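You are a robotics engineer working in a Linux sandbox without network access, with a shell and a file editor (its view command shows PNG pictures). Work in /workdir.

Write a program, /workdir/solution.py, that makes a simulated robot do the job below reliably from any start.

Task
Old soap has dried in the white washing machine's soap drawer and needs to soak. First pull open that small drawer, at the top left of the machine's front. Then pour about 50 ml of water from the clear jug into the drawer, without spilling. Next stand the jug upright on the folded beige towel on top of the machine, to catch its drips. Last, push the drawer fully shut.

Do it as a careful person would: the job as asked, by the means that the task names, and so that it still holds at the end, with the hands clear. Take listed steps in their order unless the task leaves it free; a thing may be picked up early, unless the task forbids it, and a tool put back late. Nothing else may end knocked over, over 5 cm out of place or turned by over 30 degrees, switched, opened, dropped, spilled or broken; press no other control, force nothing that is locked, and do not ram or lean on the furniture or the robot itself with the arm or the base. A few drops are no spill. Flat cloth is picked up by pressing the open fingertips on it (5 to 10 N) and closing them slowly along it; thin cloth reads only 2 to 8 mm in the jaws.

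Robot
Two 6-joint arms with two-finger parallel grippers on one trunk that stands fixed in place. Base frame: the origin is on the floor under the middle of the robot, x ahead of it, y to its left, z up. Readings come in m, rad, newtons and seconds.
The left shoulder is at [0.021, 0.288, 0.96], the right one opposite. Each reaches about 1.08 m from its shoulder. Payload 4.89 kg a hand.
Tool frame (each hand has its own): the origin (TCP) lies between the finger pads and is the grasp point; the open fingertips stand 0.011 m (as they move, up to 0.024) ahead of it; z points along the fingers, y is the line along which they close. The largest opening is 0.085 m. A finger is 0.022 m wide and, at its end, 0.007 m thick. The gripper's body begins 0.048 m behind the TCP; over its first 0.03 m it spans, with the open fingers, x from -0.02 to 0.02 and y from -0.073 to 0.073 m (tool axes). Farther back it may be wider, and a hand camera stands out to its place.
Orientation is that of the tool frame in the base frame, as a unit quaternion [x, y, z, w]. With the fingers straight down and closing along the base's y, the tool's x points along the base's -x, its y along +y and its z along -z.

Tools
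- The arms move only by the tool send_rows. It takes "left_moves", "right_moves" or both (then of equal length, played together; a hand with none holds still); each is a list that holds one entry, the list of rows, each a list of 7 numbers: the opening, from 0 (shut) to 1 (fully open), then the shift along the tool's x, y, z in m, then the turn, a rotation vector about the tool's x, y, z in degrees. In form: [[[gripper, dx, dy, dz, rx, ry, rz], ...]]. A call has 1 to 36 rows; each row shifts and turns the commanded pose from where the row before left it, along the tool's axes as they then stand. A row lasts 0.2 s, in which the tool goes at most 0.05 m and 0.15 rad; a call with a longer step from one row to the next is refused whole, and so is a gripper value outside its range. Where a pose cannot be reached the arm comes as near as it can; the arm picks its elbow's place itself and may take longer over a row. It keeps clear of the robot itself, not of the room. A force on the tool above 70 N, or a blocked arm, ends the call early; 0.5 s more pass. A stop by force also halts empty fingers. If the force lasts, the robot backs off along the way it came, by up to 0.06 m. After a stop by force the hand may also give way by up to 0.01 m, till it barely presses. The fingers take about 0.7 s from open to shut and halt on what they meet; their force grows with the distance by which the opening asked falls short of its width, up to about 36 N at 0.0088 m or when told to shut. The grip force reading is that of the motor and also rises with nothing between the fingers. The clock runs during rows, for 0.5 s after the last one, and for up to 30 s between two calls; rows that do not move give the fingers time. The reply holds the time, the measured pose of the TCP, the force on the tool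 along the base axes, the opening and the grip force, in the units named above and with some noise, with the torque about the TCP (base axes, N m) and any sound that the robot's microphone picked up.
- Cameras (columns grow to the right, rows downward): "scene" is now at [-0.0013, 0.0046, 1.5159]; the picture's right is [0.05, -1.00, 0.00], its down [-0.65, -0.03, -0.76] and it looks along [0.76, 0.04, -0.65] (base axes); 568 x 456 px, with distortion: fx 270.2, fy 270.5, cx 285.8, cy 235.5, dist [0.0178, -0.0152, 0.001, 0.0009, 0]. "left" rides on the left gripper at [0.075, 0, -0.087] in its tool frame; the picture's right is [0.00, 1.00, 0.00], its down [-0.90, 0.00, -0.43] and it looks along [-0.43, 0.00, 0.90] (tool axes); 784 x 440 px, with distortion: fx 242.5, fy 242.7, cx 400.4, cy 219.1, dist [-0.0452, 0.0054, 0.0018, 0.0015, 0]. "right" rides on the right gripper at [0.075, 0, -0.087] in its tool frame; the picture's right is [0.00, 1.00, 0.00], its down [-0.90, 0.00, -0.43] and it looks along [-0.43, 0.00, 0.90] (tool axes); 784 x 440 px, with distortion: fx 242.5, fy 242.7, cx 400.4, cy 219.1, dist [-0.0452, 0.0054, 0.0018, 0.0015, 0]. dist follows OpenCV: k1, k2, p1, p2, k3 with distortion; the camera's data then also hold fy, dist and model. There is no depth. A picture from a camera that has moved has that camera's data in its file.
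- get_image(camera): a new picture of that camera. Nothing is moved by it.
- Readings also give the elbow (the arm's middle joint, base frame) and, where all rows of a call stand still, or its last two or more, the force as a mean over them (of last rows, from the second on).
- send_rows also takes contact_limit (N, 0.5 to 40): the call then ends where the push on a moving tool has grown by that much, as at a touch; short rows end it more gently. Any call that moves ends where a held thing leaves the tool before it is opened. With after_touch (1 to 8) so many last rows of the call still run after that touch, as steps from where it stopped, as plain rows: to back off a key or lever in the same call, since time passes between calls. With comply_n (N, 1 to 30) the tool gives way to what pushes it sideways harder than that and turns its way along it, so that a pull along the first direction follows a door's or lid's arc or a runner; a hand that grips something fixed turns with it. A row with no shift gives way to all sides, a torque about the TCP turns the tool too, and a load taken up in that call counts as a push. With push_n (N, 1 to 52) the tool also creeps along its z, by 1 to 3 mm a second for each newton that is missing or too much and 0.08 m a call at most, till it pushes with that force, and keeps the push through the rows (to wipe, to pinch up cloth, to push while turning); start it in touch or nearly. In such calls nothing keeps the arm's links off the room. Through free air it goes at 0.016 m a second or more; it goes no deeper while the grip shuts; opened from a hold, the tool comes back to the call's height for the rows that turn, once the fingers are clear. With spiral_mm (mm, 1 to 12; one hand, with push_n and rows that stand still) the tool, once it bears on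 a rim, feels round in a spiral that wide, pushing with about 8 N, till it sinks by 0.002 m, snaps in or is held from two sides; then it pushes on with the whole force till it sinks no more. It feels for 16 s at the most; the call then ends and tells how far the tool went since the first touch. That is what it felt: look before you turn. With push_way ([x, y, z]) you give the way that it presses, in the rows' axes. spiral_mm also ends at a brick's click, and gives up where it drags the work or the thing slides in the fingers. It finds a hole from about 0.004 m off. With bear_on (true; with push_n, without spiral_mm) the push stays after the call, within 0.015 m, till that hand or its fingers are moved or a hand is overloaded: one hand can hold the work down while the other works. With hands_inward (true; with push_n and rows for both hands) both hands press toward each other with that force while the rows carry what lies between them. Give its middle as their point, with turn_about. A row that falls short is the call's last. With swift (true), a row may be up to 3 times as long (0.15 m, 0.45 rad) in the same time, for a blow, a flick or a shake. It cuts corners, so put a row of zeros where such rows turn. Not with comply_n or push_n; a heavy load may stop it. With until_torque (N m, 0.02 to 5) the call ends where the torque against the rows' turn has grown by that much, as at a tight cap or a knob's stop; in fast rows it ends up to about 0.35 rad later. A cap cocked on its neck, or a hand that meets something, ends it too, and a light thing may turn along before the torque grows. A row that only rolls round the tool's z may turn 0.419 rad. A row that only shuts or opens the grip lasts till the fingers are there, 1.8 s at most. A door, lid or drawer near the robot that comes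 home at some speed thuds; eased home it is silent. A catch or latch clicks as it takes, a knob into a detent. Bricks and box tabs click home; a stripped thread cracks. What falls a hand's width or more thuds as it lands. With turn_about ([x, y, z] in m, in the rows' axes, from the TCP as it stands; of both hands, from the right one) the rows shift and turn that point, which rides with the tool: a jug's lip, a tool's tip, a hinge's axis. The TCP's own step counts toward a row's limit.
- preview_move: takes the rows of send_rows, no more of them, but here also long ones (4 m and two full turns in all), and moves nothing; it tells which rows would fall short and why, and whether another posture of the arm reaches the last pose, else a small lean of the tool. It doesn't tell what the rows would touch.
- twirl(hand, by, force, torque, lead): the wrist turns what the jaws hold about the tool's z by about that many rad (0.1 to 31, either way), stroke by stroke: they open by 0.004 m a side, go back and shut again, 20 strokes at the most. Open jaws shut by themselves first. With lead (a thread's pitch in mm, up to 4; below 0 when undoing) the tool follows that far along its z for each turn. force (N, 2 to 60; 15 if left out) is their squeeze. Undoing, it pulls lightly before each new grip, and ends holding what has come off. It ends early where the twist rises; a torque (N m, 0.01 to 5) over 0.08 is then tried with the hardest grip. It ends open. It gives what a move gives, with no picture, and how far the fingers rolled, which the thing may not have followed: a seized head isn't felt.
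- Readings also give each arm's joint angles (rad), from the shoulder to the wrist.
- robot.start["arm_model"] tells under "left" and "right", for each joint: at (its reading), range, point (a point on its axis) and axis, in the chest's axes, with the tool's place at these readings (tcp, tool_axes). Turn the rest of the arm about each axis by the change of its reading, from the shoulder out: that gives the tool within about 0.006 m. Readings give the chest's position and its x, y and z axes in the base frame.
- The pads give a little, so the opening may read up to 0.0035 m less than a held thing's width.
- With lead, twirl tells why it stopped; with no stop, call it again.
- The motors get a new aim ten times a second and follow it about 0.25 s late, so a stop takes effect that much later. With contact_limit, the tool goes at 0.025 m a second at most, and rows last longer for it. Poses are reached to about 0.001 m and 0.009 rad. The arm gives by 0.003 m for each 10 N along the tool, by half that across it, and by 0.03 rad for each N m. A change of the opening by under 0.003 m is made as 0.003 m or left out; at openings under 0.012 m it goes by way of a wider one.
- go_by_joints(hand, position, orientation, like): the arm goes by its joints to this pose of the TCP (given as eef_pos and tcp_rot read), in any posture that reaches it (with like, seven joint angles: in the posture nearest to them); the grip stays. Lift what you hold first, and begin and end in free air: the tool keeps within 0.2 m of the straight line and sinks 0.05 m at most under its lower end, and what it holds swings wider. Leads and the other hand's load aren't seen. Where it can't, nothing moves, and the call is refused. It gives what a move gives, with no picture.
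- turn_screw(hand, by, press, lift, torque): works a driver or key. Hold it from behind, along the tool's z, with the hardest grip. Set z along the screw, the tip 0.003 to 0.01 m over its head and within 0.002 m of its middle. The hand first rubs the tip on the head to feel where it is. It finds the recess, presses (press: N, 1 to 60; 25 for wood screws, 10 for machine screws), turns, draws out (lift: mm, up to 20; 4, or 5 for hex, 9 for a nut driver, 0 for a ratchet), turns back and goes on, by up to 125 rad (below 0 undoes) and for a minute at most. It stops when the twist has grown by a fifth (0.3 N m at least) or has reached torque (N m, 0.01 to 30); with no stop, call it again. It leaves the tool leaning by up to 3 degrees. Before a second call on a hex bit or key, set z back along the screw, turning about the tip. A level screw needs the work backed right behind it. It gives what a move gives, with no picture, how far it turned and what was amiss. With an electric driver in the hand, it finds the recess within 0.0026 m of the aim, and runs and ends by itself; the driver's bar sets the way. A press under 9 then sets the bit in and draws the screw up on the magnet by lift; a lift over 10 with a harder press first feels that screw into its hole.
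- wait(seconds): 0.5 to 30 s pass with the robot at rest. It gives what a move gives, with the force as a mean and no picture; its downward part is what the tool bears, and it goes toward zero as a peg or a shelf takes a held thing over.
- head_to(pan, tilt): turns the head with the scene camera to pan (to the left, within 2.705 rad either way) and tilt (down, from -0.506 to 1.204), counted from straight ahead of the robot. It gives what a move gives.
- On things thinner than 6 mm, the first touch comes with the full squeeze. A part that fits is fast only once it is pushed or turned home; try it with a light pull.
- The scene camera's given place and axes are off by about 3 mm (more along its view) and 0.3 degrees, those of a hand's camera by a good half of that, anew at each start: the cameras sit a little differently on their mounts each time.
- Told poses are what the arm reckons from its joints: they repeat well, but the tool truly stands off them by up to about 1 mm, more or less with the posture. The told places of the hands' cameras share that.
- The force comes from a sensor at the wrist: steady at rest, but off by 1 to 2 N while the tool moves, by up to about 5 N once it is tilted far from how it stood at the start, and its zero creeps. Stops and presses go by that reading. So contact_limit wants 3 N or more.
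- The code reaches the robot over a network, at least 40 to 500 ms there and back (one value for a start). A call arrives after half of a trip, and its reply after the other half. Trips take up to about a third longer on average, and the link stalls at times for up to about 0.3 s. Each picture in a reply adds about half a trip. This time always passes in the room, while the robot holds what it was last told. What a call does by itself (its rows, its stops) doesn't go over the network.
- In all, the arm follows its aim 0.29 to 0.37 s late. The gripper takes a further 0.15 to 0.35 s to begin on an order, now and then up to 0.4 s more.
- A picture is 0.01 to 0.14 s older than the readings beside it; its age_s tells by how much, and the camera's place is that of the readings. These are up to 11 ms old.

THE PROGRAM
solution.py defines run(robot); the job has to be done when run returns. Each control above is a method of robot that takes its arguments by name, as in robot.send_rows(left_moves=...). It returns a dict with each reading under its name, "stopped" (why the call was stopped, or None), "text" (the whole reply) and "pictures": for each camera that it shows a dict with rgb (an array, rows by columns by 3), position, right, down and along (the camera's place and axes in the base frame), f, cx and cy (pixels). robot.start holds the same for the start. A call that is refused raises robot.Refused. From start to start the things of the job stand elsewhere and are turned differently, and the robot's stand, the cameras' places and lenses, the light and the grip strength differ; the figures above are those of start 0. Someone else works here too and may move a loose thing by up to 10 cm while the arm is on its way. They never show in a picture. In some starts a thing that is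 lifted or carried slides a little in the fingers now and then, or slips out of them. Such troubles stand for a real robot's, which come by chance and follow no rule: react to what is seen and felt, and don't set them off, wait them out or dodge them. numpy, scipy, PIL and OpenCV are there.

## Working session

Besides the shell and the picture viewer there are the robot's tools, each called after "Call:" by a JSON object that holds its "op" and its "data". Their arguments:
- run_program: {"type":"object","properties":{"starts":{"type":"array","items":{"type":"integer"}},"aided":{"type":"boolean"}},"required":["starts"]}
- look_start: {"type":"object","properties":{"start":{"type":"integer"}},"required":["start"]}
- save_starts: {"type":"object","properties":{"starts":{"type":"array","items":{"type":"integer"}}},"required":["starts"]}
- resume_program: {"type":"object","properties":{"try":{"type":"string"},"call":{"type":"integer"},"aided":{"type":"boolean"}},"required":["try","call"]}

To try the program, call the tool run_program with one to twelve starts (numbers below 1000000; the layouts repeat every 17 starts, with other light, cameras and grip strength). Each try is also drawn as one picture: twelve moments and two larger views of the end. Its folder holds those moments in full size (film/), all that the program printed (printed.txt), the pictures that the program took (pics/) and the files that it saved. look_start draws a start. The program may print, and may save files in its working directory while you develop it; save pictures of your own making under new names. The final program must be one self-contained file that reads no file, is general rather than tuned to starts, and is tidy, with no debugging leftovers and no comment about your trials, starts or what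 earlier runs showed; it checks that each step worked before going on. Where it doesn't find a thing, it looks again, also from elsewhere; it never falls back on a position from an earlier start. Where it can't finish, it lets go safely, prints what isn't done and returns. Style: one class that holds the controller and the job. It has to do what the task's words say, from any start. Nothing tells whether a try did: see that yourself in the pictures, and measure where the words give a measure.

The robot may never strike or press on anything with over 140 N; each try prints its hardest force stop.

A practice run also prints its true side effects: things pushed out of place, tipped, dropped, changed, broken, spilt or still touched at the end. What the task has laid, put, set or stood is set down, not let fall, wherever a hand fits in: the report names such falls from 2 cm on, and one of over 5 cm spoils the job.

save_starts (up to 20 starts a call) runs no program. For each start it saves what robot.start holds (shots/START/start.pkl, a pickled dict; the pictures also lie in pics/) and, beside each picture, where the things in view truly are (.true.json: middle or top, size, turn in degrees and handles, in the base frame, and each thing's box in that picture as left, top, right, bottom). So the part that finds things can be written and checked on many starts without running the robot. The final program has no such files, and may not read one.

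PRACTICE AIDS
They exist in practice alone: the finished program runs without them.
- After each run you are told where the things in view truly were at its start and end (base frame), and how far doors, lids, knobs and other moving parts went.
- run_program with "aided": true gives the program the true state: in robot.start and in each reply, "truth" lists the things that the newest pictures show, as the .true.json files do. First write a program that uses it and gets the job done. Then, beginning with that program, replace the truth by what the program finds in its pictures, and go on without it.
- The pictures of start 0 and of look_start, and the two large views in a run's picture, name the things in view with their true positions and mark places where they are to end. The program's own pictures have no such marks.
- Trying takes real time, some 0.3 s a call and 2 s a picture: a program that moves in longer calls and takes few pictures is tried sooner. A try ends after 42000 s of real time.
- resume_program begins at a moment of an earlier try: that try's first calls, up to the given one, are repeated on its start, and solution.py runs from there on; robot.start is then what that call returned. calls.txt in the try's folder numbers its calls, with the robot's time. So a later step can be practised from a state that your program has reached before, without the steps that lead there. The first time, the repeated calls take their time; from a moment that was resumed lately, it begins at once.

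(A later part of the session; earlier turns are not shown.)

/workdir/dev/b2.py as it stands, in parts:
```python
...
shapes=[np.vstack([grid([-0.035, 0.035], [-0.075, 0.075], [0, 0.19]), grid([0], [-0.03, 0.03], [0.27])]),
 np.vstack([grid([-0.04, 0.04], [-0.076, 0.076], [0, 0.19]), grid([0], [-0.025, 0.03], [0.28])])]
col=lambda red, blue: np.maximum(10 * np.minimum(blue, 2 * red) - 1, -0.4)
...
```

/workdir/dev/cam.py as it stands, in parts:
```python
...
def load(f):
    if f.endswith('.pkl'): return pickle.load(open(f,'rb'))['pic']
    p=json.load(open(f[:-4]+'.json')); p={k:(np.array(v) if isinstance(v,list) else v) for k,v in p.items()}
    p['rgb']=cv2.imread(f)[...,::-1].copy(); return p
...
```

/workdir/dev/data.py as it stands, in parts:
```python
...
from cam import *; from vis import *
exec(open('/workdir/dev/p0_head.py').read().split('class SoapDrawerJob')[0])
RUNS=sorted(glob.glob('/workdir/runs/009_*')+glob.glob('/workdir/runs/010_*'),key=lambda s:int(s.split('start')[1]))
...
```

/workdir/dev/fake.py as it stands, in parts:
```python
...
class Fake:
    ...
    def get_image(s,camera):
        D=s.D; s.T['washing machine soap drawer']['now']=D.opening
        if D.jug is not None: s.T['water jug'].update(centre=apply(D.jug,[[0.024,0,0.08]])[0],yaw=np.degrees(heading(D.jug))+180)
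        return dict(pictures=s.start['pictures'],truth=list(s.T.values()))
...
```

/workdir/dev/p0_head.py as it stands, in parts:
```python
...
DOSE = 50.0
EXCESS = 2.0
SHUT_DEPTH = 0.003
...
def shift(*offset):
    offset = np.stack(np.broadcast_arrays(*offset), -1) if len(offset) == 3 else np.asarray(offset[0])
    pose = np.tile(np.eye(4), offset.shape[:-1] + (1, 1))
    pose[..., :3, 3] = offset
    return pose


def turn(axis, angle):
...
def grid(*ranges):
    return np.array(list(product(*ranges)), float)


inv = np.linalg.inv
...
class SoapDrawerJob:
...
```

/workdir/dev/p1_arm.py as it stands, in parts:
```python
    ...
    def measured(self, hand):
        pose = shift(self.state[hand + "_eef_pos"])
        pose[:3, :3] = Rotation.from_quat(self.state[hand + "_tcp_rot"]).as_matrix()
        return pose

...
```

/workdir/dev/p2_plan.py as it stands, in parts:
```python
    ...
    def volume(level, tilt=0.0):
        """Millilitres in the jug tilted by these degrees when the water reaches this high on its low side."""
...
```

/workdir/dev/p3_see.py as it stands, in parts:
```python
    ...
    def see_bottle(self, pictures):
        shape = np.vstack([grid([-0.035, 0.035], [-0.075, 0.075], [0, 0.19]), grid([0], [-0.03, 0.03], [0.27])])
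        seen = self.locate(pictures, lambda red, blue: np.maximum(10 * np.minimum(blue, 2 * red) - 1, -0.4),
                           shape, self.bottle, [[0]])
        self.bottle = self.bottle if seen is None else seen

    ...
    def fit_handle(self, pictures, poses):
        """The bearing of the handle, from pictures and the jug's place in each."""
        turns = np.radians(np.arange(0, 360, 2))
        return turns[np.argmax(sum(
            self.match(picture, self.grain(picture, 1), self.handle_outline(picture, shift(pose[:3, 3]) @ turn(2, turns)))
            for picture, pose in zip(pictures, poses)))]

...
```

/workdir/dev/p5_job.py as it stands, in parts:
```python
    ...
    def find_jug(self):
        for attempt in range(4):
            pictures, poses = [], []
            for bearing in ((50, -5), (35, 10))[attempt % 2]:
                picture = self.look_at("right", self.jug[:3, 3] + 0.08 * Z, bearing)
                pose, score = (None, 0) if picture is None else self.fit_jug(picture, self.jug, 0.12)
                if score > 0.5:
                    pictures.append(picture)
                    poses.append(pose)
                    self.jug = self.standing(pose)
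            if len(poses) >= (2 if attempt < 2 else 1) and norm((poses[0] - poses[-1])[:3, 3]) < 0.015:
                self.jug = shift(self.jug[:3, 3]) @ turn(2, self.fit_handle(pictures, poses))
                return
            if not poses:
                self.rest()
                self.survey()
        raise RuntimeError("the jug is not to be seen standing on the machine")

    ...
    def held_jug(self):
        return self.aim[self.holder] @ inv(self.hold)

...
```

```bash
cd /workdir/dev && python3 - <<'E'
import re
def sub(f,a,b):
    s=open(f).read(); assert s.count(a)==1,(f,a,s.count(a)); open(f,'w').write(s.replace(a,b))
sub('p0_head.py','EXCESS = 2.0','EXCESS = 3.0')
sub('p3_see.py','grid([-0.035, 0.035], [-0.075, 0.075], [0, 0.19]), grid([0], [-0.03, 0.03], [0.27])','grid([-0.04, 0.04], [-0.076, 0.076], [0, 0.19]), grid([0], [-0.025, 0.03], [0.28])')
sub('p5_job.py','''self.fit_handle(pictures, poses))
''','''self.fit_handle(pictures, poses))
                self.see_bottle(pictures)
''')
E
cat > tail.py <<'E'


def run(robot):
    SoapDrawerJob(robot).run()
E
cat > w_log.py <<'E'

import pickle, time, sys
np.set_printoptions(precision=4, suppress=True, linewidth=200)
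class Dev(SoapDrawerJob):
    def __init__(s, robot):
        super().__init__(robot); s.T={}; s.n=0; s.t0=time.time(); s.note(robot.start)
    def note(s, rep):
        for t in rep.get('truth') or []: s.T[t['name']]=t
    def loc(s,P): return (P if s.machine is None else inv(s.machine)@P)[:3,3]
    def play(s, hand, poses, **kw):
        try: r=super().play(hand, poses, **kw)
        finally:
            st=s.state; print('  %s t%.1f w%.0f n%d'%(hand[0],st['time'],time.time()-s.t0,len(poses)), s.loc(s.measured(hand)), 'F',st[hand+'_contact_force'],'w',st[hand+'_width'],kw or '',(st['stopped'] or '')[:70],[l for l in st['text'].split('\n') if 'ound' in l] or '')
        return r
    def look(s, camera):
        rep=s.robot.get_image(camera=camera); s.note(rep); s.n+=1; p=dict(rep['pictures'][camera],camera=camera); tag=sys._getframe(1).f_code.co_name.replace('_','')
        pickle.dump(dict(pic=p,truth=dict(s.T),state={k:v for k,v in s.state.items() if k!='pictures'},aim=dict(s.aim),grip=dict(s.grip),hold=s.hold,holder=s.holder,machine=s.machine,opening=s.opening,jug=s.jug,towel=s.towel,bottle=s.bottle,empty_weight=s.empty_weight),open('shot_%02d_%s_%s.pkl'%(s.n,tag,camera),'wb'))
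        print(' shot',s.n,tag,camera)
        return p
    def weight(s,hand):
        w=super().weight(hand); print('  weight %.2f (%.2f)'%(w,w-s.empty_weight),'grip',s.state[hand+'_grasp_force']); return w
    def fit_hold(s,p,upright=True):
        pose,score,level=super().fit_hold(p,upright); h=inv(pose)@s.aim[s.holder]
        print(' HOLD score %.2f level %.4f (%.0f ml) z %.4f tilt %.1f'%(score,level,s.volume(level),h[2,3],np.degrees(np.arccos(pose[2,2]))),'change',np.round(Rotation.from_matrix((inv(s.held_jug())@pose)[:3,:3]).as_rotvec(degrees=True),1),'foot',s.loc(pose),'true tilt',s.T.get('water jug',{}).get('tilt'))
        return pose,score,level
    def fit_jug(s,p,g,r):
        pose,score=super().fit_jug(p,g,r); j=s.T.get('water jug'); e=''
        if j: e=(pose-shift(*j['centre'][:2],j['foot_top_z'][0])@turn(2,np.radians(j['yaw']))@shift(0.024,0,0))[:3,3]
        print(' JUG %.2f'%score,s.loc(pose),'err',e); return pose,score
    def seen_opening(s,p):
        o=super().seen_opening(p); print(' OPENING %.3f'%o,s.T.get('washing machine soap drawer',{}).get('now')); return o
    def see_towel(s,ps):
        r=super().see_towel(ps); t=s.T.get('folded hand towel')
        print(' TOWEL',r,s.towel is not None and (s.loc(s.towel),t and s.towel[:2,3]-t['centre'][:2])); return r
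def wrap(name):
    def f(s,*a):
        print('>',name,*[np.round(x,1) for x in a if np.isscalar(x) and not isinstance(x,str)]); r=getattr(SoapDrawerJob,name)(s,*a)
        if np.isscalar(r): print('<',name,r)
        return r
    setattr(Dev,name,f)
for n in 'survey find_jug open_drawer pull_by_grip pull_by_wall shut_drawer take set_down after_slip put_aside fetch bring_over_drawer gauge tip hover_over_towel stands_on_towel let_go'.split(): wrap(n)
def run(robot):
    d=Dev(robot); d.run(); d.look('scene'); print('.'*1500)
E
cat > mk.sh <<'E'
#!/bin/sh
cd /workdir; cat dev/p0_head.py dev/p1_arm.py dev/p2_plan.py dev/p3_see.py dev/p5_job.py dev/$1.py > solution.py; python3 -m pyflakes solution.py 2>/dev/null; python3 -c "import ast;ast.parse(open('solution.py').read())"; wc solution.py
E
chmod +x mk.sh; ./mk.sh w_log; cd /workdir; python3 - <<'E'
import ast,re
src=open('solution.py').read(); G={}; exec(src,G); C=G['SoapDrawerJob']
names=set(re.findall(r'self\.(\w+)',src)); attrs=set(re.findall(r'self\.(\w+)(?=[\w., ]* = )',src))
print([n for n in names if not hasattr(C,n) and n not in attrs]); print([n for n in vars(C) if n not in names and not n.startswith('__')])
E
grep -n "head_to" runs/*/calls.txt | head -3; python3 -c "
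import pickle; d=pickle.load(open('/workdir/shots/3/start.pkl','rb')); print(d.keys()); print({k:v for k,v in d['pictures']['scene'].items() if k!='rgb'})"
```

```text
 1145  6481 58619 solution.py
[]
['run']
dict_keys(['stopped', 'text', 'time', 'left_eef_pos', 'left_tcp_rot', 'left_contact_force', 'left_moment', 'left_width', 'left_grasp_force', 'left_joint angles', 'left_elbow', 'right_eef_pos', 'right_tcp_rot', 'right_contact_force', 'right_moment', 'right_width', 'right_grasp_force', 'right_joint angles', 'right_elbow', 'chest position', 'chest axes', 'head pan, tilt', 'pictures', 'arm_model'])
{'position': array([-1.0000e-04,  9.0000e-04,  1.5183e+00]), 'right': array([ 0.0107, -0.9999,  0.    ]), 'down': array([-0.6249, -0.0067, -0.7807]), 'along': array([ 0.7806,  0.0083, -0.625 ]), 'f': 304.4, 'cx': 285.8, 'cy': 235.5, 'fy': 304.8, 'dist': array([ 0.0178, -0.0152,  0.001 ,  0.0009,  0.    ]), 'model': 'radial', 'age_s': 0.04}
```

Call:
{"op": "run_program", "data": {"starts": [19,20,21,22,23,24,25,26,27,28,29,31], "aided": true}}

```text
start 19: the program ran to its end; ended at 190 s after 91 calls; force stops 0; side effects: spilled 4 ml or g; something was spilt; picture: runs/013_start19/film.png
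truly, at the start (base frame, m): washing machine soap drawer middle [0.746, -0.005, 0.77], slid to 0.0 (shut 0.0, open 0.2); water jug middle [0.767, -0.142, 0.93], turned -51.0 degrees; folded hand towel middle [0.793, -0.41, 0.878], turned -7.0 degrees; washing machine power button middle [0.623, -0.328, 0.76], slid to -0.0 (shut 0.0, open 0.002); washing machine start button middle [0.611, -0.433, 0.76], slid to -0.0 (shut 0.0, open 0.002); washing machine program dial middle [0.633, -0.173, 0.776], turned to -0.0 degrees (shut 0.0, open 315.0)
truly, at the end (base frame, m): washing machine soap drawer middle [0.746, -0.005, 0.77], slid to 0.0 (shut 0.0, open 0.2); water jug middle [0.77, -0.393, 0.973], turned -40.0 degrees; folded hand towel middle [0.793, -0.41, 0.871], turned -7.0 degrees; microwave door middle [0.372, 0.652, 0.992], turned to 0.0 degrees (shut 0.0, open 100.0); microwave power dial middle [0.596, 0.598, 1.045], turned to 180.0 degrees (shut 0.0, open 180.0); microwave timer dial middle [0.596, 0.598, 0.948], turned to -0.0 degrees (shut 0.0, open 300.0)
truly, parts that move: washing machine soap drawer slides from 0 (shut) to 200 (open) mm: 0 at the start, 0 to 180.4 on the way, 0 at the end; washing machine power button slides from 0 (shut) to 2 (open) mm: -0 at the start, -0 to -0 on the way, -0 at the end; washing machine start button slides from 0 (shut) to 2 (open) mm: -0 at the start, -0 to -0 on the way, -0 at the end; washing machine program dial turns from 0 (shut) to 315 (open) degrees: -0 at the start, -0 to -0 on the way, -0 at the end; microwave door turns from 0 (shut) to 100 (open) degrees: 0 at the start, 0 to 0 on the way, 0 at the end; microwave power dial turns from 0 (shut) to 180 (open) degrees: 180 at the start, 180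 to 180 on the way, 180 at the end; microwave timer dial turns from 0 (shut) to 300 (open) degrees: -0 at the start, -0 to -0 on the way, -0 at the end; washing machine door turns from 0 (shut) to 130 (open) degrees: 0 at the start, 0 to 0 on the way, -0 at the end
t hand): the force on the tool changed by as mu 
  r t172.5 w6007 n1 [-0.0033 -0.0002  0.8062] F [-0.5, -0.2, -0.5] w 0.0   
  r t175.5 w6218 n21 [ 0.0029 -0.0002  0.8068] F [-1.8, 0.0, -0.5] w 0.0 {'contact_limit': 20} stopped in row 12 (right hand): the force on the tool changed by as mu 
  r t176.7 w6300 n2 [-0.004   0.0003  0.8055] F [-0.5, 0.0, -0.1] w 0.0   
  r t180.3 w6564 n21 [0.003  0.0006 0.8057] F [-5.3, -0.1, 0.7] w 0.0 {'contact_limit': 30} stopped in row 15 (right hand): the force on the tool changed by as mu 
  r t181.5 w6649 n2 [-0.0044 -0.0007  0.8058] F [-0.5, 0.2, -0.3] w 0.0   
  r t182.8 w6740 n3 [-0.0602 -0.0004  0.8647] F [-0.6, 0.4, -0.5] w 0.0   
  r t184.6 w6846 n5 [-0.1172 -0.0305  1.0249] F [0.0, 0.3, -0.7] w 0.0847   
 shot 24 viewdrawer right
 OPENING 0.000 0.0
> let_go
> put_aside
  l t185.8 w6928 n1 [-0.3434  0.5044  1.28  ] F [-0.2, 0.0, -0.6] w 0.0851   
  r t190.2 w7187 n18 [-0.2209 -0.5875  1.2753] F [0.1, -0.1, 0.1] w 0.0847   
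 shot 25 run scene
............................................................................................................................................................................................................................................................................................................................................................................................................................................................................................................................................................................................................................................................................................................................................................................................................................................................................................................................................................................................................................................................................................................................................................................................................................................................................................................................................................................................................................................................................................................................................................

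start 20: the program ran to its end; ended at 320 s after 138 calls; force stops 0; side effects: spilled 4 ml or g; something was spilt; picture: runs/013_start20/film.png
truly, at the start (base frame, m): washing machine soap drawer middle [0.712, 0.093, 0.77], slid to 0.0 (shut 0.0, open 0.2); water jug middle [0.766, 0.132, 0.93], turned -111.0 degrees; folded hand towel middle [0.78, -0.229, 0.878], turned -153.0 degrees; microwave power dial middle [0.491, 0.673, 1.045], turned to 180.0 degrees (shut 0.0, open 180.0)
truly, at the end (base frame, m): washing machine soap drawer middle [0.712, 0.093, 0.77], slid to 0.0 (shut 0.0, open 0.2); water jug middle [0.777, -0.216, 0.975], turned -147.0 degrees; folded hand towel middle [0.78, -0.229, 0.872], turned -153.0 degrees; microwave power dial middle [0.491, 0.673, 1.045], turned to 180.0 degrees (shut 0.0, open 180.0); microwave door middle [0.261, 0.701, 0.992], turned to 0.0 degrees (shut 0.0, open 100.0); microwave timer dial middle [0.491, 0.673, 0.948], turned to -0.0 degrees (shut 0.0, open 300.0); aired towel middle [0.736, 0.693, 1.188], its own corners [[0.738, 0.559, 1.076], [0.746, 0.821, 1.079], [0.736, 0.816, 1.081], [0.732, 0.565, 1.084]], 7% lying open
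truly, parts that move: washing machine soap drawer slides from 0 (shut) to 200 (open) mm: 0 at the start, 0 to 181.2 on the way, 0 at the end; microwave power dial turns from 0 (shut) to 180 (open) degrees: 180 at the start, 180 to 180 on the way, 180 at the end; microwave door turns from 0 (shut) to 100 (open) degrees: 0 at the start, 0 to 0 on the way, 0 at the end; microwave timer dial turns from 0 (shut) to 300 (open) degrees: -0 at the start, -0 to -0 on the way, -0 at the end; washing machine program dial turns from 0 (shut) to 315 (open) degrees: -0 at the start, -0 to -0 on the way, -0 at the end; washing machine power button slides from 0 (shut) to 2 (open) mm: -0 at the start, -0 to -0 on the way, -0 at the end; washing machine door turns from 0 (shut) to 130 (open) degrees: 0 at the start, 0 to 0 on the way, 0 at the end; washing machine start button slides from 0 (shut) to 2 (open) mm: -0 at the start, -0 to -0 on the way, -0 at the end
95.6 w9554 n2 [-0.0047  0.0004  0.8059] F [0.3, 0.8, 0.3] w 0.0   
  r t299.6 w9628 n21 [0.003  0.0004 0.8053] F [-3.8, -0.9, 0.0] w 0.0 {'contact_limit': 30} stopped in row 15 (right hand): the force on the tool changed by as mu 
  r t301.2 w9658 n2 [-0.0042  0.0001  0.8067] F [0.3, 0.9, -0.1] w 0.0   
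  r t305.6 w9750 n21 [ 0.0027 -0.0007  0.8063] F [-4.4, -0.1, 0.7] w 0.0 {'contact_limit': 40} stopped in row 17 (right hand): the force on the tool changed by as mu 
  r t307.1 w9782 n2 [-0.0034  0.0007  0.8061] F [0.6, 0.7, -0.5] w 0.0   
  r t309.1 w9826 n3 [-0.0597  0.0007  0.8654] F [0.4, 0.4, -0.9] w 0.0   
  r t311.2 w9874 n5 [-0.1156 -0.0293  1.0252] F [-0.1, 0.4, -0.3] w 0.0848   
 shot 29 viewdrawer right
 OPENING 0.000 0.0
Not done: shutting the drawer; the drawer does not go home.
> let_go
> put_aside
  l t313.4 w9927 n1 [-0.246   0.4537  1.2798] F [-0.3, -0.6, 0.2] w 0.0851   
  r t318.6 w10037 n20 [-0.2524 -0.6443  1.2769] F [0.3, 0.8, 0.2] w 0.0848   
 shot 30 run scene
............................................................................................................................................................................................................................................................................................................................................................................................................................................................................................................................................................................................................................................................................................................................................................................................................................................................................................................................................................................................................................................................................................................................................................................................................................................................................................................................................................................................................................................................................................................................................................

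start 21: the program ran to its end; ended at 192 s after 95 calls; force stops 0; side effects: none; picture: runs/013_start21/film.png
truly, at the start (base frame, m): washing machine soap drawer middle [0.724, 0.02, 0.77], slid to 0.0 (shut 0.0, open 0.2); water jug middle [0.759, 0.019, 0.93], turned 17.0 degrees; folded hand towel middle [0.752, -0.302, 0.878], turned 29.0 degrees; washing machine program dial middle [0.619, -0.153, 0.776], turned to -0.0 degrees (shut 0.0, open 315.0); washing machine power button middle [0.615, -0.308, 0.76], slid to -0.0 (shut 0.0, open 0.002); washing machine start button middle [0.606, -0.412, 0.76], slid to -0.0 (shut 0.0, open 0.002)
truly, at the end (base frame, m): washing machine soap drawer middle [0.724, 0.02, 0.77], slid to 0.0 (shut 0.0, open 0.2); water jug middle [0.722, -0.289, 0.973], turned -31.0 degrees; folded hand towel middle [0.752, -0.302, 0.871], turned 29.0 degrees; microwave power dial middle [0.552, 0.617, 1.045], turned to 180.0 degrees (shut 0.0, open 180.0); microwave door middle [0.325, 0.662, 0.992], turned to 0.0 degrees (shut 0.0, open 100.0); microwave timer dial middle [0.552, 0.617, 0.948], turned to -0.0 degrees (shut 0.0, open 300.0)
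truly, parts that move: washing machine soap drawer slides from 0 (shut) to 200 (open) mm: 0 at the start, 0 to 180.4 on the way, 0 at the end; washing machine program dial turns from 0 (shut) to 315 (open) degrees: -0 at the start, -0 to -0 on the way, -0 at the end; washing machine power button slides from 0 (shut) to 2 (open) mm: -0 at the start, -0 to -0 on the way, -0 at the end; washing machine start button slides from 0 (shut) to 2 (open) mm: -0 at the start, -0 to -0 on the way, -0 at the end; microwave power dial turns from 0 (shut) to 180 (open) degrees: 180 at the start, 180 to 180 on the way, 180 at the end; microwave door turns from 0 (shut) to 100 (open) degrees: 0 at the start, 0 to 0 on the way, 0 at the end; microwave timer dial turns from 0 (shut) to 300 (open) degrees: -0 at the start, -0 to -0 on the way, -0 at the end; washing machine door turns from 0 (shut) to 130 (open) degrees: 0 at the start, 0 to 0 on the way, 0 at the end
3 (right hand): the force on the tool changed by as mu 
  r t173.6 w6421 n2 [-0.0048  0.0007  0.8058] F [0.1, -0.2, 0.7] w 0.0   
  r t176.8 w6645 n21 [0.0025 0.0008 0.8058] F [-1.5, -0.5, 0.4] w 0.0 {'contact_limit': 20} stopped in row 12 (right hand): the force on the tool changed by as mu 
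  r t178.0 w6722 n2 [-0.004  -0.0006  0.8057] F [0.5, 0.4, 0.6] w 0.0   
  r t181.6 w6940 n21 [ 0.003  -0.0002  0.806 ] F [-3.0, 0.4, 0.8] w 0.0 {'contact_limit': 30} stopped in row 14 (right hand): the force on the tool changed by as mu 
  r t182.8 w7014 n2 [-0.0047 -0.0007  0.8061] F [0.2, 0.5, 0.4] w 0.0   
  r t184.2 w7088 n3 [-0.0598 -0.      0.8654] F [-0.2, -0.1, 0.4] w 0.0   
  r t186.1 w7187 n5 [-0.1159 -0.0313  1.0266] F [0.0, 0.1, 0.4] w 0.0853   
 shot 24 viewdrawer right
 OPENING 0.000 -0.0
> let_go
> put_aside
  l t187.4 w7261 n1 [-0.3002  0.4958  1.2802] F [-0.3, 0.5, -0.5] w 0.0853   
  r t192.0 w7569 n19 [-0.2166 -0.6024  1.2755] F [0.6, -0.4, 0.1] w 0.0853   
 shot 25 run scene
............................................................................................................................................................................................................................................................................................................................................................................................................................................................................................................................................................................................................................................................................................................................................................................................................................................................................................................................................................................................................................................................................................................................................................................................................................................................................................................................................................................................................................................................................................................................................................

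start 22: the program ran to its end; ended at 244 s after 105 calls; force stops 0; side effects: none; picture: runs/013_start22/film.png
truly, at the start (base frame, m): washing machine soap drawer middle [0.732, 0.176, 0.77], slid to 0.0 (shut 0.0, open 0.2); water jug middle [0.751, 0.084, 0.93], turned 55.0 degrees; folded hand towel middle [0.803, -0.239, 0.878], turned -178.0 degrees; washing machine power button middle [0.66, -0.162, 0.76], slid to -0.0 (shut 0.0, open 0.002); washing machine start button middle [0.664, -0.267, 0.76], slid to -0.0 (shut 0.0, open 0.002); washing machine program dial middle [0.647, -0.008, 0.776], turned to -0.0 degrees (shut 0.0, open 315.0)
truly, at the end (base frame, m): washing machine soap drawer middle [0.732, 0.176, 0.77], slid to 0.0 (shut 0.0, open 0.2); water jug middle [0.769, -0.235, 0.974], turned -12.0 degrees; folded hand towel middle [0.803, -0.239, 0.872], turned -178.0 degrees; microwave power dial middle [0.493, 0.749, 1.045], turned to 180.0 degrees (shut 0.0, open 180.0); microwave door middle [0.262, 0.769, 0.992], turned to 0.0 degrees (shut 0.0, open 100.0); microwave timer dial middle [0.493, 0.749, 0.948], turned to -0.0 degrees (shut 0.0, open 300.0); aired towel middle [0.737, 0.776, 1.188], its own corners [[0.743, 0.643, 1.076], [0.743, 0.905, 1.079], [0.733, 0.9, 1.081], [0.737, 0.648, 1.084]], 7% lying open
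truly, parts that move: washing machine soap drawer slides from 0 (shut) to 200 (open) mm: 0 at the start, 0 to 180.9 on the way, 0 at the end; washing machine power button slides from 0 (shut) to 2 (open) mm: -0 at the start, -0 to -0 on the way, -0 at the end; washing machine start button slides from 0 (shut) to 2 (open) mm: -0 at the start, -0 to -0 on the way, -0 at the end; washing machine program dial turns from 0 (shut) to 315 (open) degrees: -0 at the start, -0 to -0 on the way, -0 at the end; microwave power dial turns from 0 (shut) to 180 (open) degrees: 180 at the start, 180 to 180 on the way, 180 at the end; microwave door turns from 0 (shut) to 100 (open) degrees: 0 at the start, 0 to 0 on the way, 0 at the end; microwave timer dial turns from 0 (shut) to 300 (open) degrees: -0 at the start, -0 to -0 on the way, -0 at the end; washing machine door turns from 0 (shut) to 130 (open) degrees: 0 at the start, 0 to 0 on the way, 0 at the end
11 (right hand): the force on the tool changed by as mu 
  r t220.7 w7723 n2 [-0.0042 -0.0006  0.8058] F [1.6, 1.9, -0.6] w 0.0   
  r t224.2 w7898 n21 [0.0029 0.0002 0.806 ] F [0.3, 1.9, -0.9] w 0.0 {'contact_limit': 20} stopped in row 13 (right hand): the force on the tool changed by as mu 
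  r t225.7 w7963 n2 [-0.0047 -0.0007  0.8058] F [1.2, 2.0, -0.3] w 0.0   
  r t229.7 w8125 n21 [ 0.0033 -0.0005  0.8063] F [-3.1, 1.2, -0.3] w 0.0 {'contact_limit': 30} stopped in row 15 (right hand): the force on the tool changed by as mu 
  r t231.2 w8189 n2 [-0.0048  0.0004  0.8054] F [1.7, 2.1, -1.3] w 0.0   
  r t232.9 w8265 n3 [-0.0608 -0.0006  0.8646] F [1.3, 2.0, -1.0] w 0.0   
  r t235.1 w8357 n5 [-0.1174 -0.0313  1.0241] F [1.3, 1.8, -0.8] w 0.0847   
 shot 24 viewdrawer right
 OPENING 0.000 0.0
> let_go
> put_aside
  l t237.1 w8437 n1 [-0.2528  0.3857  1.2806] F [0.4, 0.6, 0.4] w 0.0853   
  r t242.8 w8652 n23 [-0.2996 -0.7158  1.2701] F [1.0, -0.1, 0.1] w 0.0847   
 shot 25 run scene
............................................................................................................................................................................................................................................................................................................................................................................................................................................................................................................................................................................................................................................................................................................................................................................................................................................................................................................................................................................................................................................................................................................................................................................................................................................................................................................................................................................................................................................................................................................................................................

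start 23: the program ran to its end; ended at 196 s after 95 calls; force stops 0; side effects: none; picture: runs/013_start23/film.png
truly, at the start (base frame, m): washing machine soap drawer middle [0.714, 0.155, 0.77], slid to 0.0 (shut 0.0, open 0.2); water jug middle [0.842, 0.137, 0.93], turned 9.0 degrees; folded hand towel middle [0.813, -0.141, 0.878], turned 65.0 degrees; washing machine power button middle [0.631, -0.181, 0.76], slid to -0.0 (shut 0.0, open 0.002); washing machine program dial middle [0.623, -0.026, 0.776], turned to -0.0 degrees (shut 0.0, open 315.0); washing machine start button middle [0.631, -0.286, 0.76], slid to -0.0 (shut 0.0, open 0.002); microwave power dial middle [0.494, 0.735, 1.045], turned to 180.0 degrees (shut 0.0, open 180.0)
truly, at the end (base frame, m): washing machine soap drawer middle [0.714, 0.155, 0.77], slid to 0.0 (shut 0.0, open 0.2); water jug middle [0.794, -0.122, 0.974], turned -54.0 degrees; folded hand towel middle [0.813, -0.141, 0.872], turned 65.0 degrees; microwave power dial middle [0.494, 0.735, 1.045], turned to 180.0 degrees (shut 0.0, open 180.0); microwave door middle [0.264, 0.763, 0.992], turned to 0.0 degrees (shut 0.0, open 100.0); microwave timer dial middle [0.494, 0.735, 0.948], turned to -0.0 degrees (shut 0.0, open 300.0); aired towel middle [0.738, 0.755, 1.188], its own corners [[0.74, 0.621, 1.076], [0.749, 0.883, 1.079], [0.739, 0.878, 1.081], [0.734, 0.627, 1.084]], 7% lying open
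truly, parts that move: washing machine soap drawer slides from 0 (shut) to 200 (open) mm: 0 at the start, 0 to 180.7 on the way, 0 at the end; washing machine power button slides from 0 (shut) to 2 (open) mm: -0 at the start, -0 to -0 on the way, -0 at the end; washing machine program dial turns from 0 (shut) to 315 (open) degrees: -0 at the start, -0 to -0 on the way, -0 at the end; washing machine start button slides from 0 (shut) to 2 (open) mm: -0 at the start, -0 to -0 on the way, -0 at the end; microwave power dial turns from 0 (shut) to 180 (open) degrees: 180 at the start, 180 to 180 on the way, 180 at the end; microwave door turns from 0 (shut) to 100 (open) degrees: 0 at the start, 0 to 0 on the way, 0 at the end; microwave timer dial turns from 0 (shut) to 300 (open) degrees: -0 at the start, -0 to -0 on the way, -0 at the end; washing machine door turns from 0 (shut) to 130 (open) degrees: 0 at the start, 0 to 0 on the way, 0 at the end
standsontowel scene
 TOWEL True (array([ 0.2056, -0.3033,  0.85  ]), array([ 0.0024, -0.0041]))
< stands_on_towel True
> shut_drawer
  r t171.9 w5140 n26 [-0.2099 -0.0005  0.8641] F [-1.0, 0.6, -1.3] w 0.0   
  r t173.8 w5260 n5 [-0.1842 -0.0004  0.804 ] F [-1.6, 0.4, -1.5] w 0.0   
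  r t181.2 w5779 n33 [-0.0109 -0.0008  0.8044] F [-3.1, 1.7, -1.1] w 0.0   
  r t184.7 w6016 n24 [ 0.0032 -0.0006  0.8051] F [-2.1, 0.5, -1.1] w 0.0 {'contact_limit': 10} stopped in row 14 (right hand): the force on the tool changed by as mu 
  r t185.9 w6098 n2 [-0.0048 -0.      0.805 ] F [-1.0, 0.2, -1.7] w 0.0   
  r t187.4 w6197 n3 [-0.0601 -0.0008  0.8649] F [-1.5, -0.5, -1.4] w 0.0   
  r t189.2 w6320 n5 [-0.1155 -0.0299  1.0264] F [-0.8, 1.0, -1.5] w 0.0853   
 shot 28 viewdrawer right
 OPENING 0.000 -0.0
> let_go
> put_aside
  l t190.6 w6414 n1 [-0.2468  0.3942  1.2802] F [0.0, -0.5, 0.1] w 0.0853   
  r t195.8 w6757 n22 [-0.2537 -0.7062  1.2782] F [-0.6, -0.6, -0.6] w 0.0853   
 shot 29 run scene
............................................................................................................................................................................................................................................................................................................................................................................................................................................................................................................................................................................................................................................................................................................................................................................................................................................................................................................................................................................................................................................................................................................................................................................................................................................................................................................................................................................................................................................................................................................................................................

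start 24: the program ran to its end; ended at 22 s after 10 calls; force stops 0; side effects: none; picture: runs/013_start24/film.png
truly, at the start (base frame, m): washing machine soap drawer middle [0.668, 0.16, 0.77], slid to 0.0 (shut 0.0, open 0.2); water jug middle [0.686, 0.114, 0.93], turned 134.0 degrees; folded hand towel middle [0.758, -0.212, 0.878], turned -73.0 degrees
truly, at the end (base frame, m): washing machine soap drawer middle [0.668, 0.16, 0.77], slid to 0.0 (shut 0.0, open 0.2); water jug middle [0.686, 0.114, 0.93], turned 134.0 degrees; folded hand towel middle [0.758, -0.212, 0.878], turned -73.0 degrees; aired towel middle [0.631, 0.76, 1.188], its own corners [[0.647, 0.627, 1.076], [0.628, 0.889, 1.079], [0.618, 0.883, 1.081], [0.64, 0.632, 1.084]], 7% lying open; microwave timer dial middle [0.389, 0.715, 0.948], turned to -0.0 degrees (shut 0.0, open 300.0); microwave door middle [0.158, 0.718, 0.992], turned to 0.0 degrees (shut 0.0, open 100.0)
truly, parts that move: washing machine soap drawer slides from 0 (shut) to 200 (open) mm: 0 at the start, 0 to 0 on the way, 0 at the end; microwave timer dial turns from 0 (shut) to 300 (open) degrees: -0 at the start, -0 to -0 on the way, -0 at the end; microwave door turns from 0 (shut) to 100 (open) degrees: 0 at the start, 0 to 0 on the way, 0 at the end; washing machine program dial turns from 0 (shut) to 315 (open) degrees: -0 at the start, -0 to -0 on the way, -0 at the end; washing machine power button slides from 0 (shut) to 2 (open) mm: -0 at the start, -0 to -0 on the way, -0 at the end
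  l t3.0 w6 n11 [0.36   0.5498 1.2802] F [0.2, 0.3, -0.1] w 0.0853   
  r t6.3 w13 n12 [ 0.3599 -0.5498  1.2803] F [0.6, -0.1, -0.2] w 0.0853   
 shot 1 findmachine scene
> survey
 shot 2 viewsoftop scene
 TOWEL True (array([ 0.1566, -0.3789,  0.85  ]), array([-0.0048,  0.0044]))
> open_drawer
  r t13.9 w29 n21 [-0.1145 -0.0301  1.0274] F [1.6, 0.3, 1.6] w 0.0853   
 shot 3 viewdrawer right
> pull_by_grip
Not done: opening the drawer, pouring the water, standing the jug on the towel, shutting the drawer; the right arm has no clear way.
> let_go
> put_aside
  l t16.6 w36 n1 [-0.1629  0.4154  1.28  ] F [0.3, -0.1, -0.3] w 0.0853   
  r t21.8 w45 n21 [-0.2753 -0.6791  1.2804] F [0.6, 0.0, 0.3] w 0.0473   
 shot 4 run scene
............................................................................................................................................................................................................................................................................................................................................................................................................................................................................................................................................................................................................................................................................................................................................................................................................................................................................................................................................................................................................................................................................................................................................................................................................................................................................................................................................................................................................................................................................................................................................................

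start 25: the program ran to its end; ended at 201 s after 106 calls; force stops 0; side effects: none; picture: runs/013_start25/film.png
truly, at the start (base frame, m): washing machine soap drawer middle [0.771, 0.107, 0.77], slid to 0.0 (shut 0.0, open 0.2); water jug middle [0.804, 0.102, 0.93], turned -41.0 degrees; folded hand towel middle [0.793, -0.217, 0.878], turned 53.0 degrees; washing machine program dial middle [0.663, -0.064, 0.776], turned to -0.0 degrees (shut 0.0, open 315.0)
truly, at the end (base frame, m): washing machine soap drawer middle [0.771, 0.107, 0.77], slid to -0.0 (shut 0.0, open 0.2); water jug middle [0.786, -0.197, 0.974], turned -137.0 degrees; folded hand towel middle [0.793, -0.217, 0.872], turned 53.0 degrees; microwave door middle [0.382, 0.756, 0.992], turned to 0.0 degrees (shut 0.0, open 100.0); microwave power dial middle [0.608, 0.706, 1.045], turned to 180.0 degrees (shut 0.0, open 180.0); microwave timer dial middle [0.608, 0.706, 0.948], turned to -0.0 degrees (shut 0.0, open 300.0)
truly, parts that move: washing machine soap drawer slides from 0 (shut) to 200 (open) mm: 0 at the start, 0 to 180.1 on the way, -0 at the end; washing machine program dial turns from 0 (shut) to 315 (open) degrees: -0 at the start, -0 to -0 on the way, -0 at the end; microwave door turns from 0 (shut) to 100 (open) degrees: 0 at the start, 0 to 0 on the way, 0 at the end; microwave power dial turns from 0 (shut) to 180 (open) degrees: 180 at the start, 180 to 180 on the way, 180 at the end; microwave timer dial turns from 0 (shut) to 300 (open) degrees: -0 at the start, -0 to -0 on the way, -0 at the end; washing machine power button slides from 0 (shut) to 2 (open) mm: -0 at the start, -0 to -0 on the way, -0 at the end; washing machine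 door turns from 0 (shut) to 130 (open) degrees: 0 at the start, 0 to 0 on the way, -0 at the end; washing machine start button slides from 0 (shut) to 2 (open) mm: -0 at the start, -0 to -0 on the way, -0 at the end
  0.0001  0.8074] F [-1.5, -0.7, 1.1] w 0.0   
  r t183.2 w7542 n33 [-0.0109 -0.0002  0.8078] F [-2.6, -0.6, 0.8] w 0.0   
  r t186.6 w7753 n24 [0.0029 0.0001 0.8079] F [-1.9, -0.5, 0.9] w 0.0 {'contact_limit': 10} stopped in row 14 (right hand): the force on the tool changed by as mu 
  r t187.7 w7819 n2 [-0.0046 -0.0003  0.806 ] F [-1.2, -0.9, 0.6] w 0.0   
  r t190.8 w7967 n21 [0.003  0.0003 0.8056] F [-3.3, -0.4, 1.1] w 0.0 {'contact_limit': 20} stopped in row 13 (right hand): the force on the tool changed by as mu 
  r t191.8 w8018 n2 [-0.0045 -0.001   0.8058] F [-1.6, -1.3, 0.8] w 0.0   
  r t193.1 w8074 n3 [-0.0599 -0.0004  0.8652] F [-1.4, -1.0, 0.4] w 0.0   
  r t195.1 w8156 n5 [-0.1157 -0.0303  1.0261] F [-0.8, -1.1, 0.7] w 0.0847   
 shot 31 viewdrawer right
 OPENING 0.000 -0.0
> let_go
> put_aside
  l t196.1 w8202 n1 [-0.3471  0.4004  1.28  ] F [-0.6, -0.1, -0.7] w 0.0851   
  r t201.0 w8419 n21 [-0.2468 -0.6939  1.2779] F [-0.2, -0.3, -0.1] w 0.0847   
 shot 32 run scene
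............................................................................................................................................................................................................................................................................................................................................................................................................................................................................................................................................................................................................................................................................................................................................................................................................................................................................................................................................................................................................................................................................................................................................................................................................................................................................................................................................................................................................................................................................................................................................................

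start 26: the program ran to its end; ended at 99 s after 53 calls; force stops 0; side effects: water jug is still touched; picture: runs/013_start26/film.png
truly, at the start (base frame, m): washing machine soap drawer middle [0.746, 0.077, 0.77], slid to 0.0 (shut 0.0, open 0.2); water jug middle [0.847, 0.068, 0.93], turned 18.0 degrees; folded hand towel middle [0.829, -0.175, 0.878], turned 150.0 degrees
truly, at the end (base frame, m): washing machine soap drawer middle [0.562, 0.092, 0.77], slid to 0.1844 (shut 0.0, open 0.2); water jug middle [0.572, 0.185, 0.901], turned -28.0 degrees; folded hand towel middle [0.829, -0.175, 0.878], turned 150.0 degrees; microwave door middle [0.346, 0.719, 0.992], turned to 0.0 degrees (shut 0.0, open 100.0); microwave power dial middle [0.572, 0.674, 1.045], turned to 180.0 degrees (shut 0.0, open 180.0); washing machine program dial middle [0.641, -0.095, 0.776], turned to -0.0 degrees (shut 0.0, open 315.0); microwave timer dial middle [0.572, 0.674, 0.948], turned to -0.0 degrees (shut 0.0, open 300.0)
truly, parts that move: washing machine soap drawer slides from 0 (shut) to 200 (open) mm: 0 at the start, 0 to 184.4 on the way, 184.4 at the end; microwave door turns from 0 (shut) to 100 (open) degrees: 0 at the start, 0 to 0 on the way, 0 at the end; microwave power dial turns from 0 (shut) to 180 (open) degrees: 180 at the start, 180 to 180 on the way, 180 at the end; microwave timer dial turns from 0 (shut) to 300 (open) degrees: -0 at the start, -0 to -0 on the way, -0 at the end; washing machine program dial turns from 0 (shut) to 315 (open) degrees: -0 at the start, -0 to -0 on the way, -0 at the end; washing machine power button slides from 0 (shut) to 2 (open) mm: -0 at the start, -0 to -0 on the way, -0 at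 the end; washing machine door turns from 0 (shut) to 130 (open) degrees: 0 at the start, 0 to 0 on the way, 0 at the end; washing machine start button slides from 0 (shut) to 2 (open) mm: -0 at the start, -0 to -0 on the way, -0 at the end
ght 5.88 (6.61) grip 22.8
 shot 12 checkhold right
 HOLD score 0.51 level 0.0805 (568 ml) z 0.1435 tilt 2.7 change [ 2.  -1.9  0. ] foot [-0.0621 -0.0068  0.87  ] true tilt 0
< bring_over_drawer 0
> gauge
 shot 13 gauge right
 HOLD score 0.49 level 0.0807 (569 ml) z 0.1431 tilt 2.8 change [-0.4 -0.4 -0. ] foot [-0.0626 -0.006   0.87  ] true tilt 0
 shot 14 gauge right
 HOLD score 0.49 level 0.0804 (567 ml) z 0.1435 tilt 2.6 change [ 0.3  0.4 -0. ] foot [-0.0619 -0.0068  0.87  ] true tilt 0
 shot 15 gauge right
 HOLD score 0.50 level 0.0808 (570 ml) z 0.1433 tilt 2.8 change [-0.2 -0.4 -0. ] foot [-0.0626 -0.0063  0.8699] true tilt 0
< gauge 568.7449579648742
> tip 0 57.3 62.4
  r t96.9 w263 n18 [-0.0574  0.1173  0.9577] F [-0.8, 1.6, 24.7] w 0.0304   
Not done: pouring the water, standing the jug on the towel, shutting the drawer; the right arm stopped short (out of reach).
> let_go
> put_aside
The hands could not be brought clear: there is no clear way for the jug.
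 shot 16 run scene
............................................................................................................................................................................................................................................................................................................................................................................................................................................................................................................................................................................................................................................................................................................................................................................................................................................................................................................................................................................................................................................................................................................................................................................................................................................................................................................................................................................................................................................................................................................................................................

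start 27: the program ran to its end; ended at 237 s after 102 calls; force stops 0; side effects: none; picture: runs/013_start27/film.png
truly, at the start (base frame, m): washing machine soap drawer middle [0.723, 0.119, 0.77], slid to 0.0 (shut 0.0, open 0.2); water jug middle [0.857, 0.03, 0.93], turned 1.0 degrees; folded hand towel middle [0.778, -0.237, 0.878], turned -114.0 degrees; aired towel middle [0.723, 0.719, 1.188], its own corners [[0.731, 0.586, 1.076], [0.728, 0.848, 1.079], [0.719, 0.843, 1.081], [0.725, 0.592, 1.084]], 7% lying open; microwave timer dial middle [0.479, 0.69, 0.948], turned to -0.0 degrees (shut 0.0, open 300.0); washing machine power button middle [0.654, -0.22, 0.76], slid to -0.0 (shut 0.0, open 0.002); washing machine program dial middle [0.64, -0.065, 0.776], turned to -0.0 degrees (shut 0.0, open 315.0); washing machine start button middle [0.659, -0.325, 0.76], slid to -0.0 (shut 0.0, open 0.002)
truly, at the end (base frame, m): washing machine soap drawer middle [0.723, 0.119, 0.77], slid to 0.0 (shut 0.0, open 0.2); water jug middle [0.759, -0.23, 0.974], turned -31.0 degrees; folded hand towel middle [0.779, -0.237, 0.872], turned -114.0 degrees; microwave power dial middle [0.479, 0.69, 1.045], turned to 180.0 degrees (shut 0.0, open 180.0); microwave door middle [0.249, 0.708, 0.992], turned to 0.0 degrees (shut 0.0, open 100.0); microwave timer dial middle [0.479, 0.69, 0.948], turned to -0.0 degrees (shut 0.0, open 300.0); aired towel middle [0.723, 0.719, 1.188], its own corners [[0.731, 0.586, 1.076], [0.728, 0.848, 1.079], [0.719, 0.843, 1.081], [0.725, 0.592, 1.084]], 7% lying open
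truly, parts that move: washing machine soap drawer slides from 0 (shut) to 200 (open) mm: 0 at the start, 0 to 181.1 on the way, 0 at the end; microwave timer dial turns from 0 (shut) to 300 (open) degrees: -0 at the start, -0 to -0 on the way, -0 at the end; washing machine power button slides from 0 (shut) to 2 (open) mm: -0 at the start, -0 to -0 on the way, -0 at the end; washing machine program dial turns from 0 (shut) to 315 (open) degrees: -0 at the start, -0 to -0 on the way, -0 at the end; washing machine start button slides from 0 (shut) to 2 (open) mm: -0 at the start, -0 to -0 on the way, -0 at the end; microwave door turns from 0 (shut) to 100 (open) degrees: 0 at the start, 0 to 0 on the way, 0 at the end; microwave power dial turns from 0 (shut) to 180 (open) degrees: 180 at the start, 180 to 180 on the way, 180 at the end; washing machine door turns from 0 (shut) to 130 (open) degrees: 0 at the start, 0 to 0 on the way, 0 at the end
01  0.8064] F [-1.7, -1.8, -0.7] w 0.0   
  r t216.0 w8124 n33 [-0.0119  0.      0.8063] F [-2.8, -1.3, -0.1] w 0.0   
  r t219.4 w8278 n24 [ 0.0011 -0.0003  0.8066] F [-1.8, -1.6, -0.4] w 0.0 {'contact_limit': 10} stopped in row 13 (right hand): the force on the tool changed by as mu 
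  r t220.8 w8344 n2 [-0.0052  0.0005  0.8061] F [-0.9, -0.9, -0.7] w 0.0   
  r t224.2 w8492 n21 [0.0031 0.0006 0.8063] F [-2.9, -2.1, 0.0] w 0.0 {'contact_limit': 20} stopped in row 13 (right hand): the force on the tool changed by as mu 
  r t225.5 w8552 n2 [-0.0048  0.      0.8053] F [-1.4, -1.9, 0.3] w 0.0   
  r t227.1 w8620 n3 [-0.0603 -0.0011  0.8653] F [-1.7, -1.5, -1.1] w 0.0   
  r t229.1 w8691 n5 [-0.1155 -0.032   1.0252] F [-1.3, -0.4, -0.7] w 0.0851   
 shot 29 viewdrawer right
 OPENING 0.000 0.0
> let_go
> put_aside
  l t230.7 w8754 n1 [-0.2388  0.4436  1.2801] F [-0.1, 0.6, 0.6] w 0.0851   
  r t235.9 w8930 n21 [-0.2866 -0.6586  1.2746] F [-0.1, -0.3, -0.1] w 0.0851   
 shot 30 run scene
............................................................................................................................................................................................................................................................................................................................................................................................................................................................................................................................................................................................................................................................................................................................................................................................................................................................................................................................................................................................................................................................................................................................................................................................................................................................................................................................................................................................................................................................................................................................................................

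start 28: the program ran to its end; ended at 240 s after 125 calls; force stops 0; side effects: none; picture: runs/013_start28/film.png
truly, at the start (base frame, m): washing machine soap drawer middle [0.734, 0.032, 0.77], slid to 0.0 (shut 0.0, open 0.2); water jug middle [0.834, 0.076, 0.93], turned 2.0 degrees; folded hand towel middle [0.748, -0.3, 0.878], turned 83.0 degrees; washing machine program dial middle [0.628, -0.141, 0.776], turned to -0.0 degrees (shut 0.0, open 315.0); washing machine power button middle [0.624, -0.296, 0.76], slid to -0.0 (shut 0.0, open 0.002); microwave power dial middle [0.562, 0.629, 1.045], turned to 180.0 degrees (shut 0.0, open 180.0); washing machine start button middle [0.615, -0.4, 0.76], slid to -0.0 (shut 0.0, open 0.002); microwave timer dial middle [0.562, 0.629, 0.948], turned to -0.0 degrees (shut 0.0, open 300.0)
truly, at the end (base frame, m): washing machine soap drawer middle [0.734, 0.032, 0.77], slid to 0.0 (shut 0.0, open 0.2); water jug middle [0.724, -0.285, 0.974], turned -36.0 degrees; folded hand towel middle [0.748, -0.3, 0.872], turned 83.0 degrees; microwave door middle [0.335, 0.675, 0.992], turned to 0.0 degrees (shut 0.0, open 100.0); microwave power dial middle [0.562, 0.629, 1.045], turned to 180.0 degrees (shut 0.0, open 180.0); microwave timer dial middle [0.562, 0.629, 0.948], turned to -0.0 degrees (shut 0.0, open 300.0)
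truly, parts that move: washing machine soap drawer slides from 0 (shut) to 200 (open) mm: 0 at the start, 0 to 180.1 on the way, 0 at the end; washing machine program dial turns from 0 (shut) to 315 (open) degrees: -0 at the start, -0 to -0 on the way, -0 at the end; washing machine power button slides from 0 (shut) to 2 (open) mm: -0 at the start, -0 to -0 on the way, -0 at the end; microwave power dial turns from 0 (shut) to 180 (open) degrees: 180 at the start, 180 to 180 on the way, 180 at the end; washing machine start button slides from 0 (shut) to 2 (open) mm: -0 at the start, -0 to -0 on the way, -0 at the end; microwave timer dial turns from 0 (shut) to 300 (open) degrees: -0 at the start, -0 to -0 on the way, -0 at the end; microwave door turns from 0 (shut) to 100 (open) degrees: 0 at the start, 0 to 0 on the way, 0 at the end; washing machine door turns from 0 (shut) to 130 (open) degrees: 0 at the start, 0 to 0 on the way, 0 at the end
773 n2 [-0.0044 -0.0003  0.8059] F [0.7, -0.5, 0.3] w 0.0   
  r t225.3 w8895 n21 [ 0.0026 -0.0002  0.8065] F [-3.1, -0.4, -0.1] w 0.0 {'contact_limit': 30} stopped in row 15 (right hand): the force on the tool changed by as mu 
  r t226.4 w8929 n2 [-0.004  -0.0002  0.8055] F [1.0, -0.8, -0.8] w 0.0   
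  r t230.3 w9039 n21 [ 0.0028 -0.0003  0.8057] F [-4.9, -1.3, 2.1] w 0.0 {'contact_limit': 40} stopped in row 17 (right hand): the force on the tool changed by as mu 
  r t231.4 w9069 n2 [-0.0045 -0.0004  0.8055] F [1.2, -0.2, -0.9] w 0.0   
  r t232.7 w9105 n3 [-0.0597  0.0001  0.8655] F [0.9, -0.8, 0.1] w 0.0   
  r t234.4 w9147 n5 [-0.1151 -0.0302  1.0267] F [0.7, -0.6, 0.4] w 0.0853   
 shot 26 viewdrawer right
 OPENING 0.000 0.0
Not done: shutting the drawer; the drawer does not go home.
> let_go
> put_aside
  l t235.4 w9172 n1 [-0.3083  0.4881  1.28  ] F [0.1, 0.0, -0.5] w 0.0853   
  r t239.9 w9264 n19 [-0.2242 -0.6088  1.2782] F [-0.3, -0.5, -0.5] w 0.0853   
 shot 27 run scene
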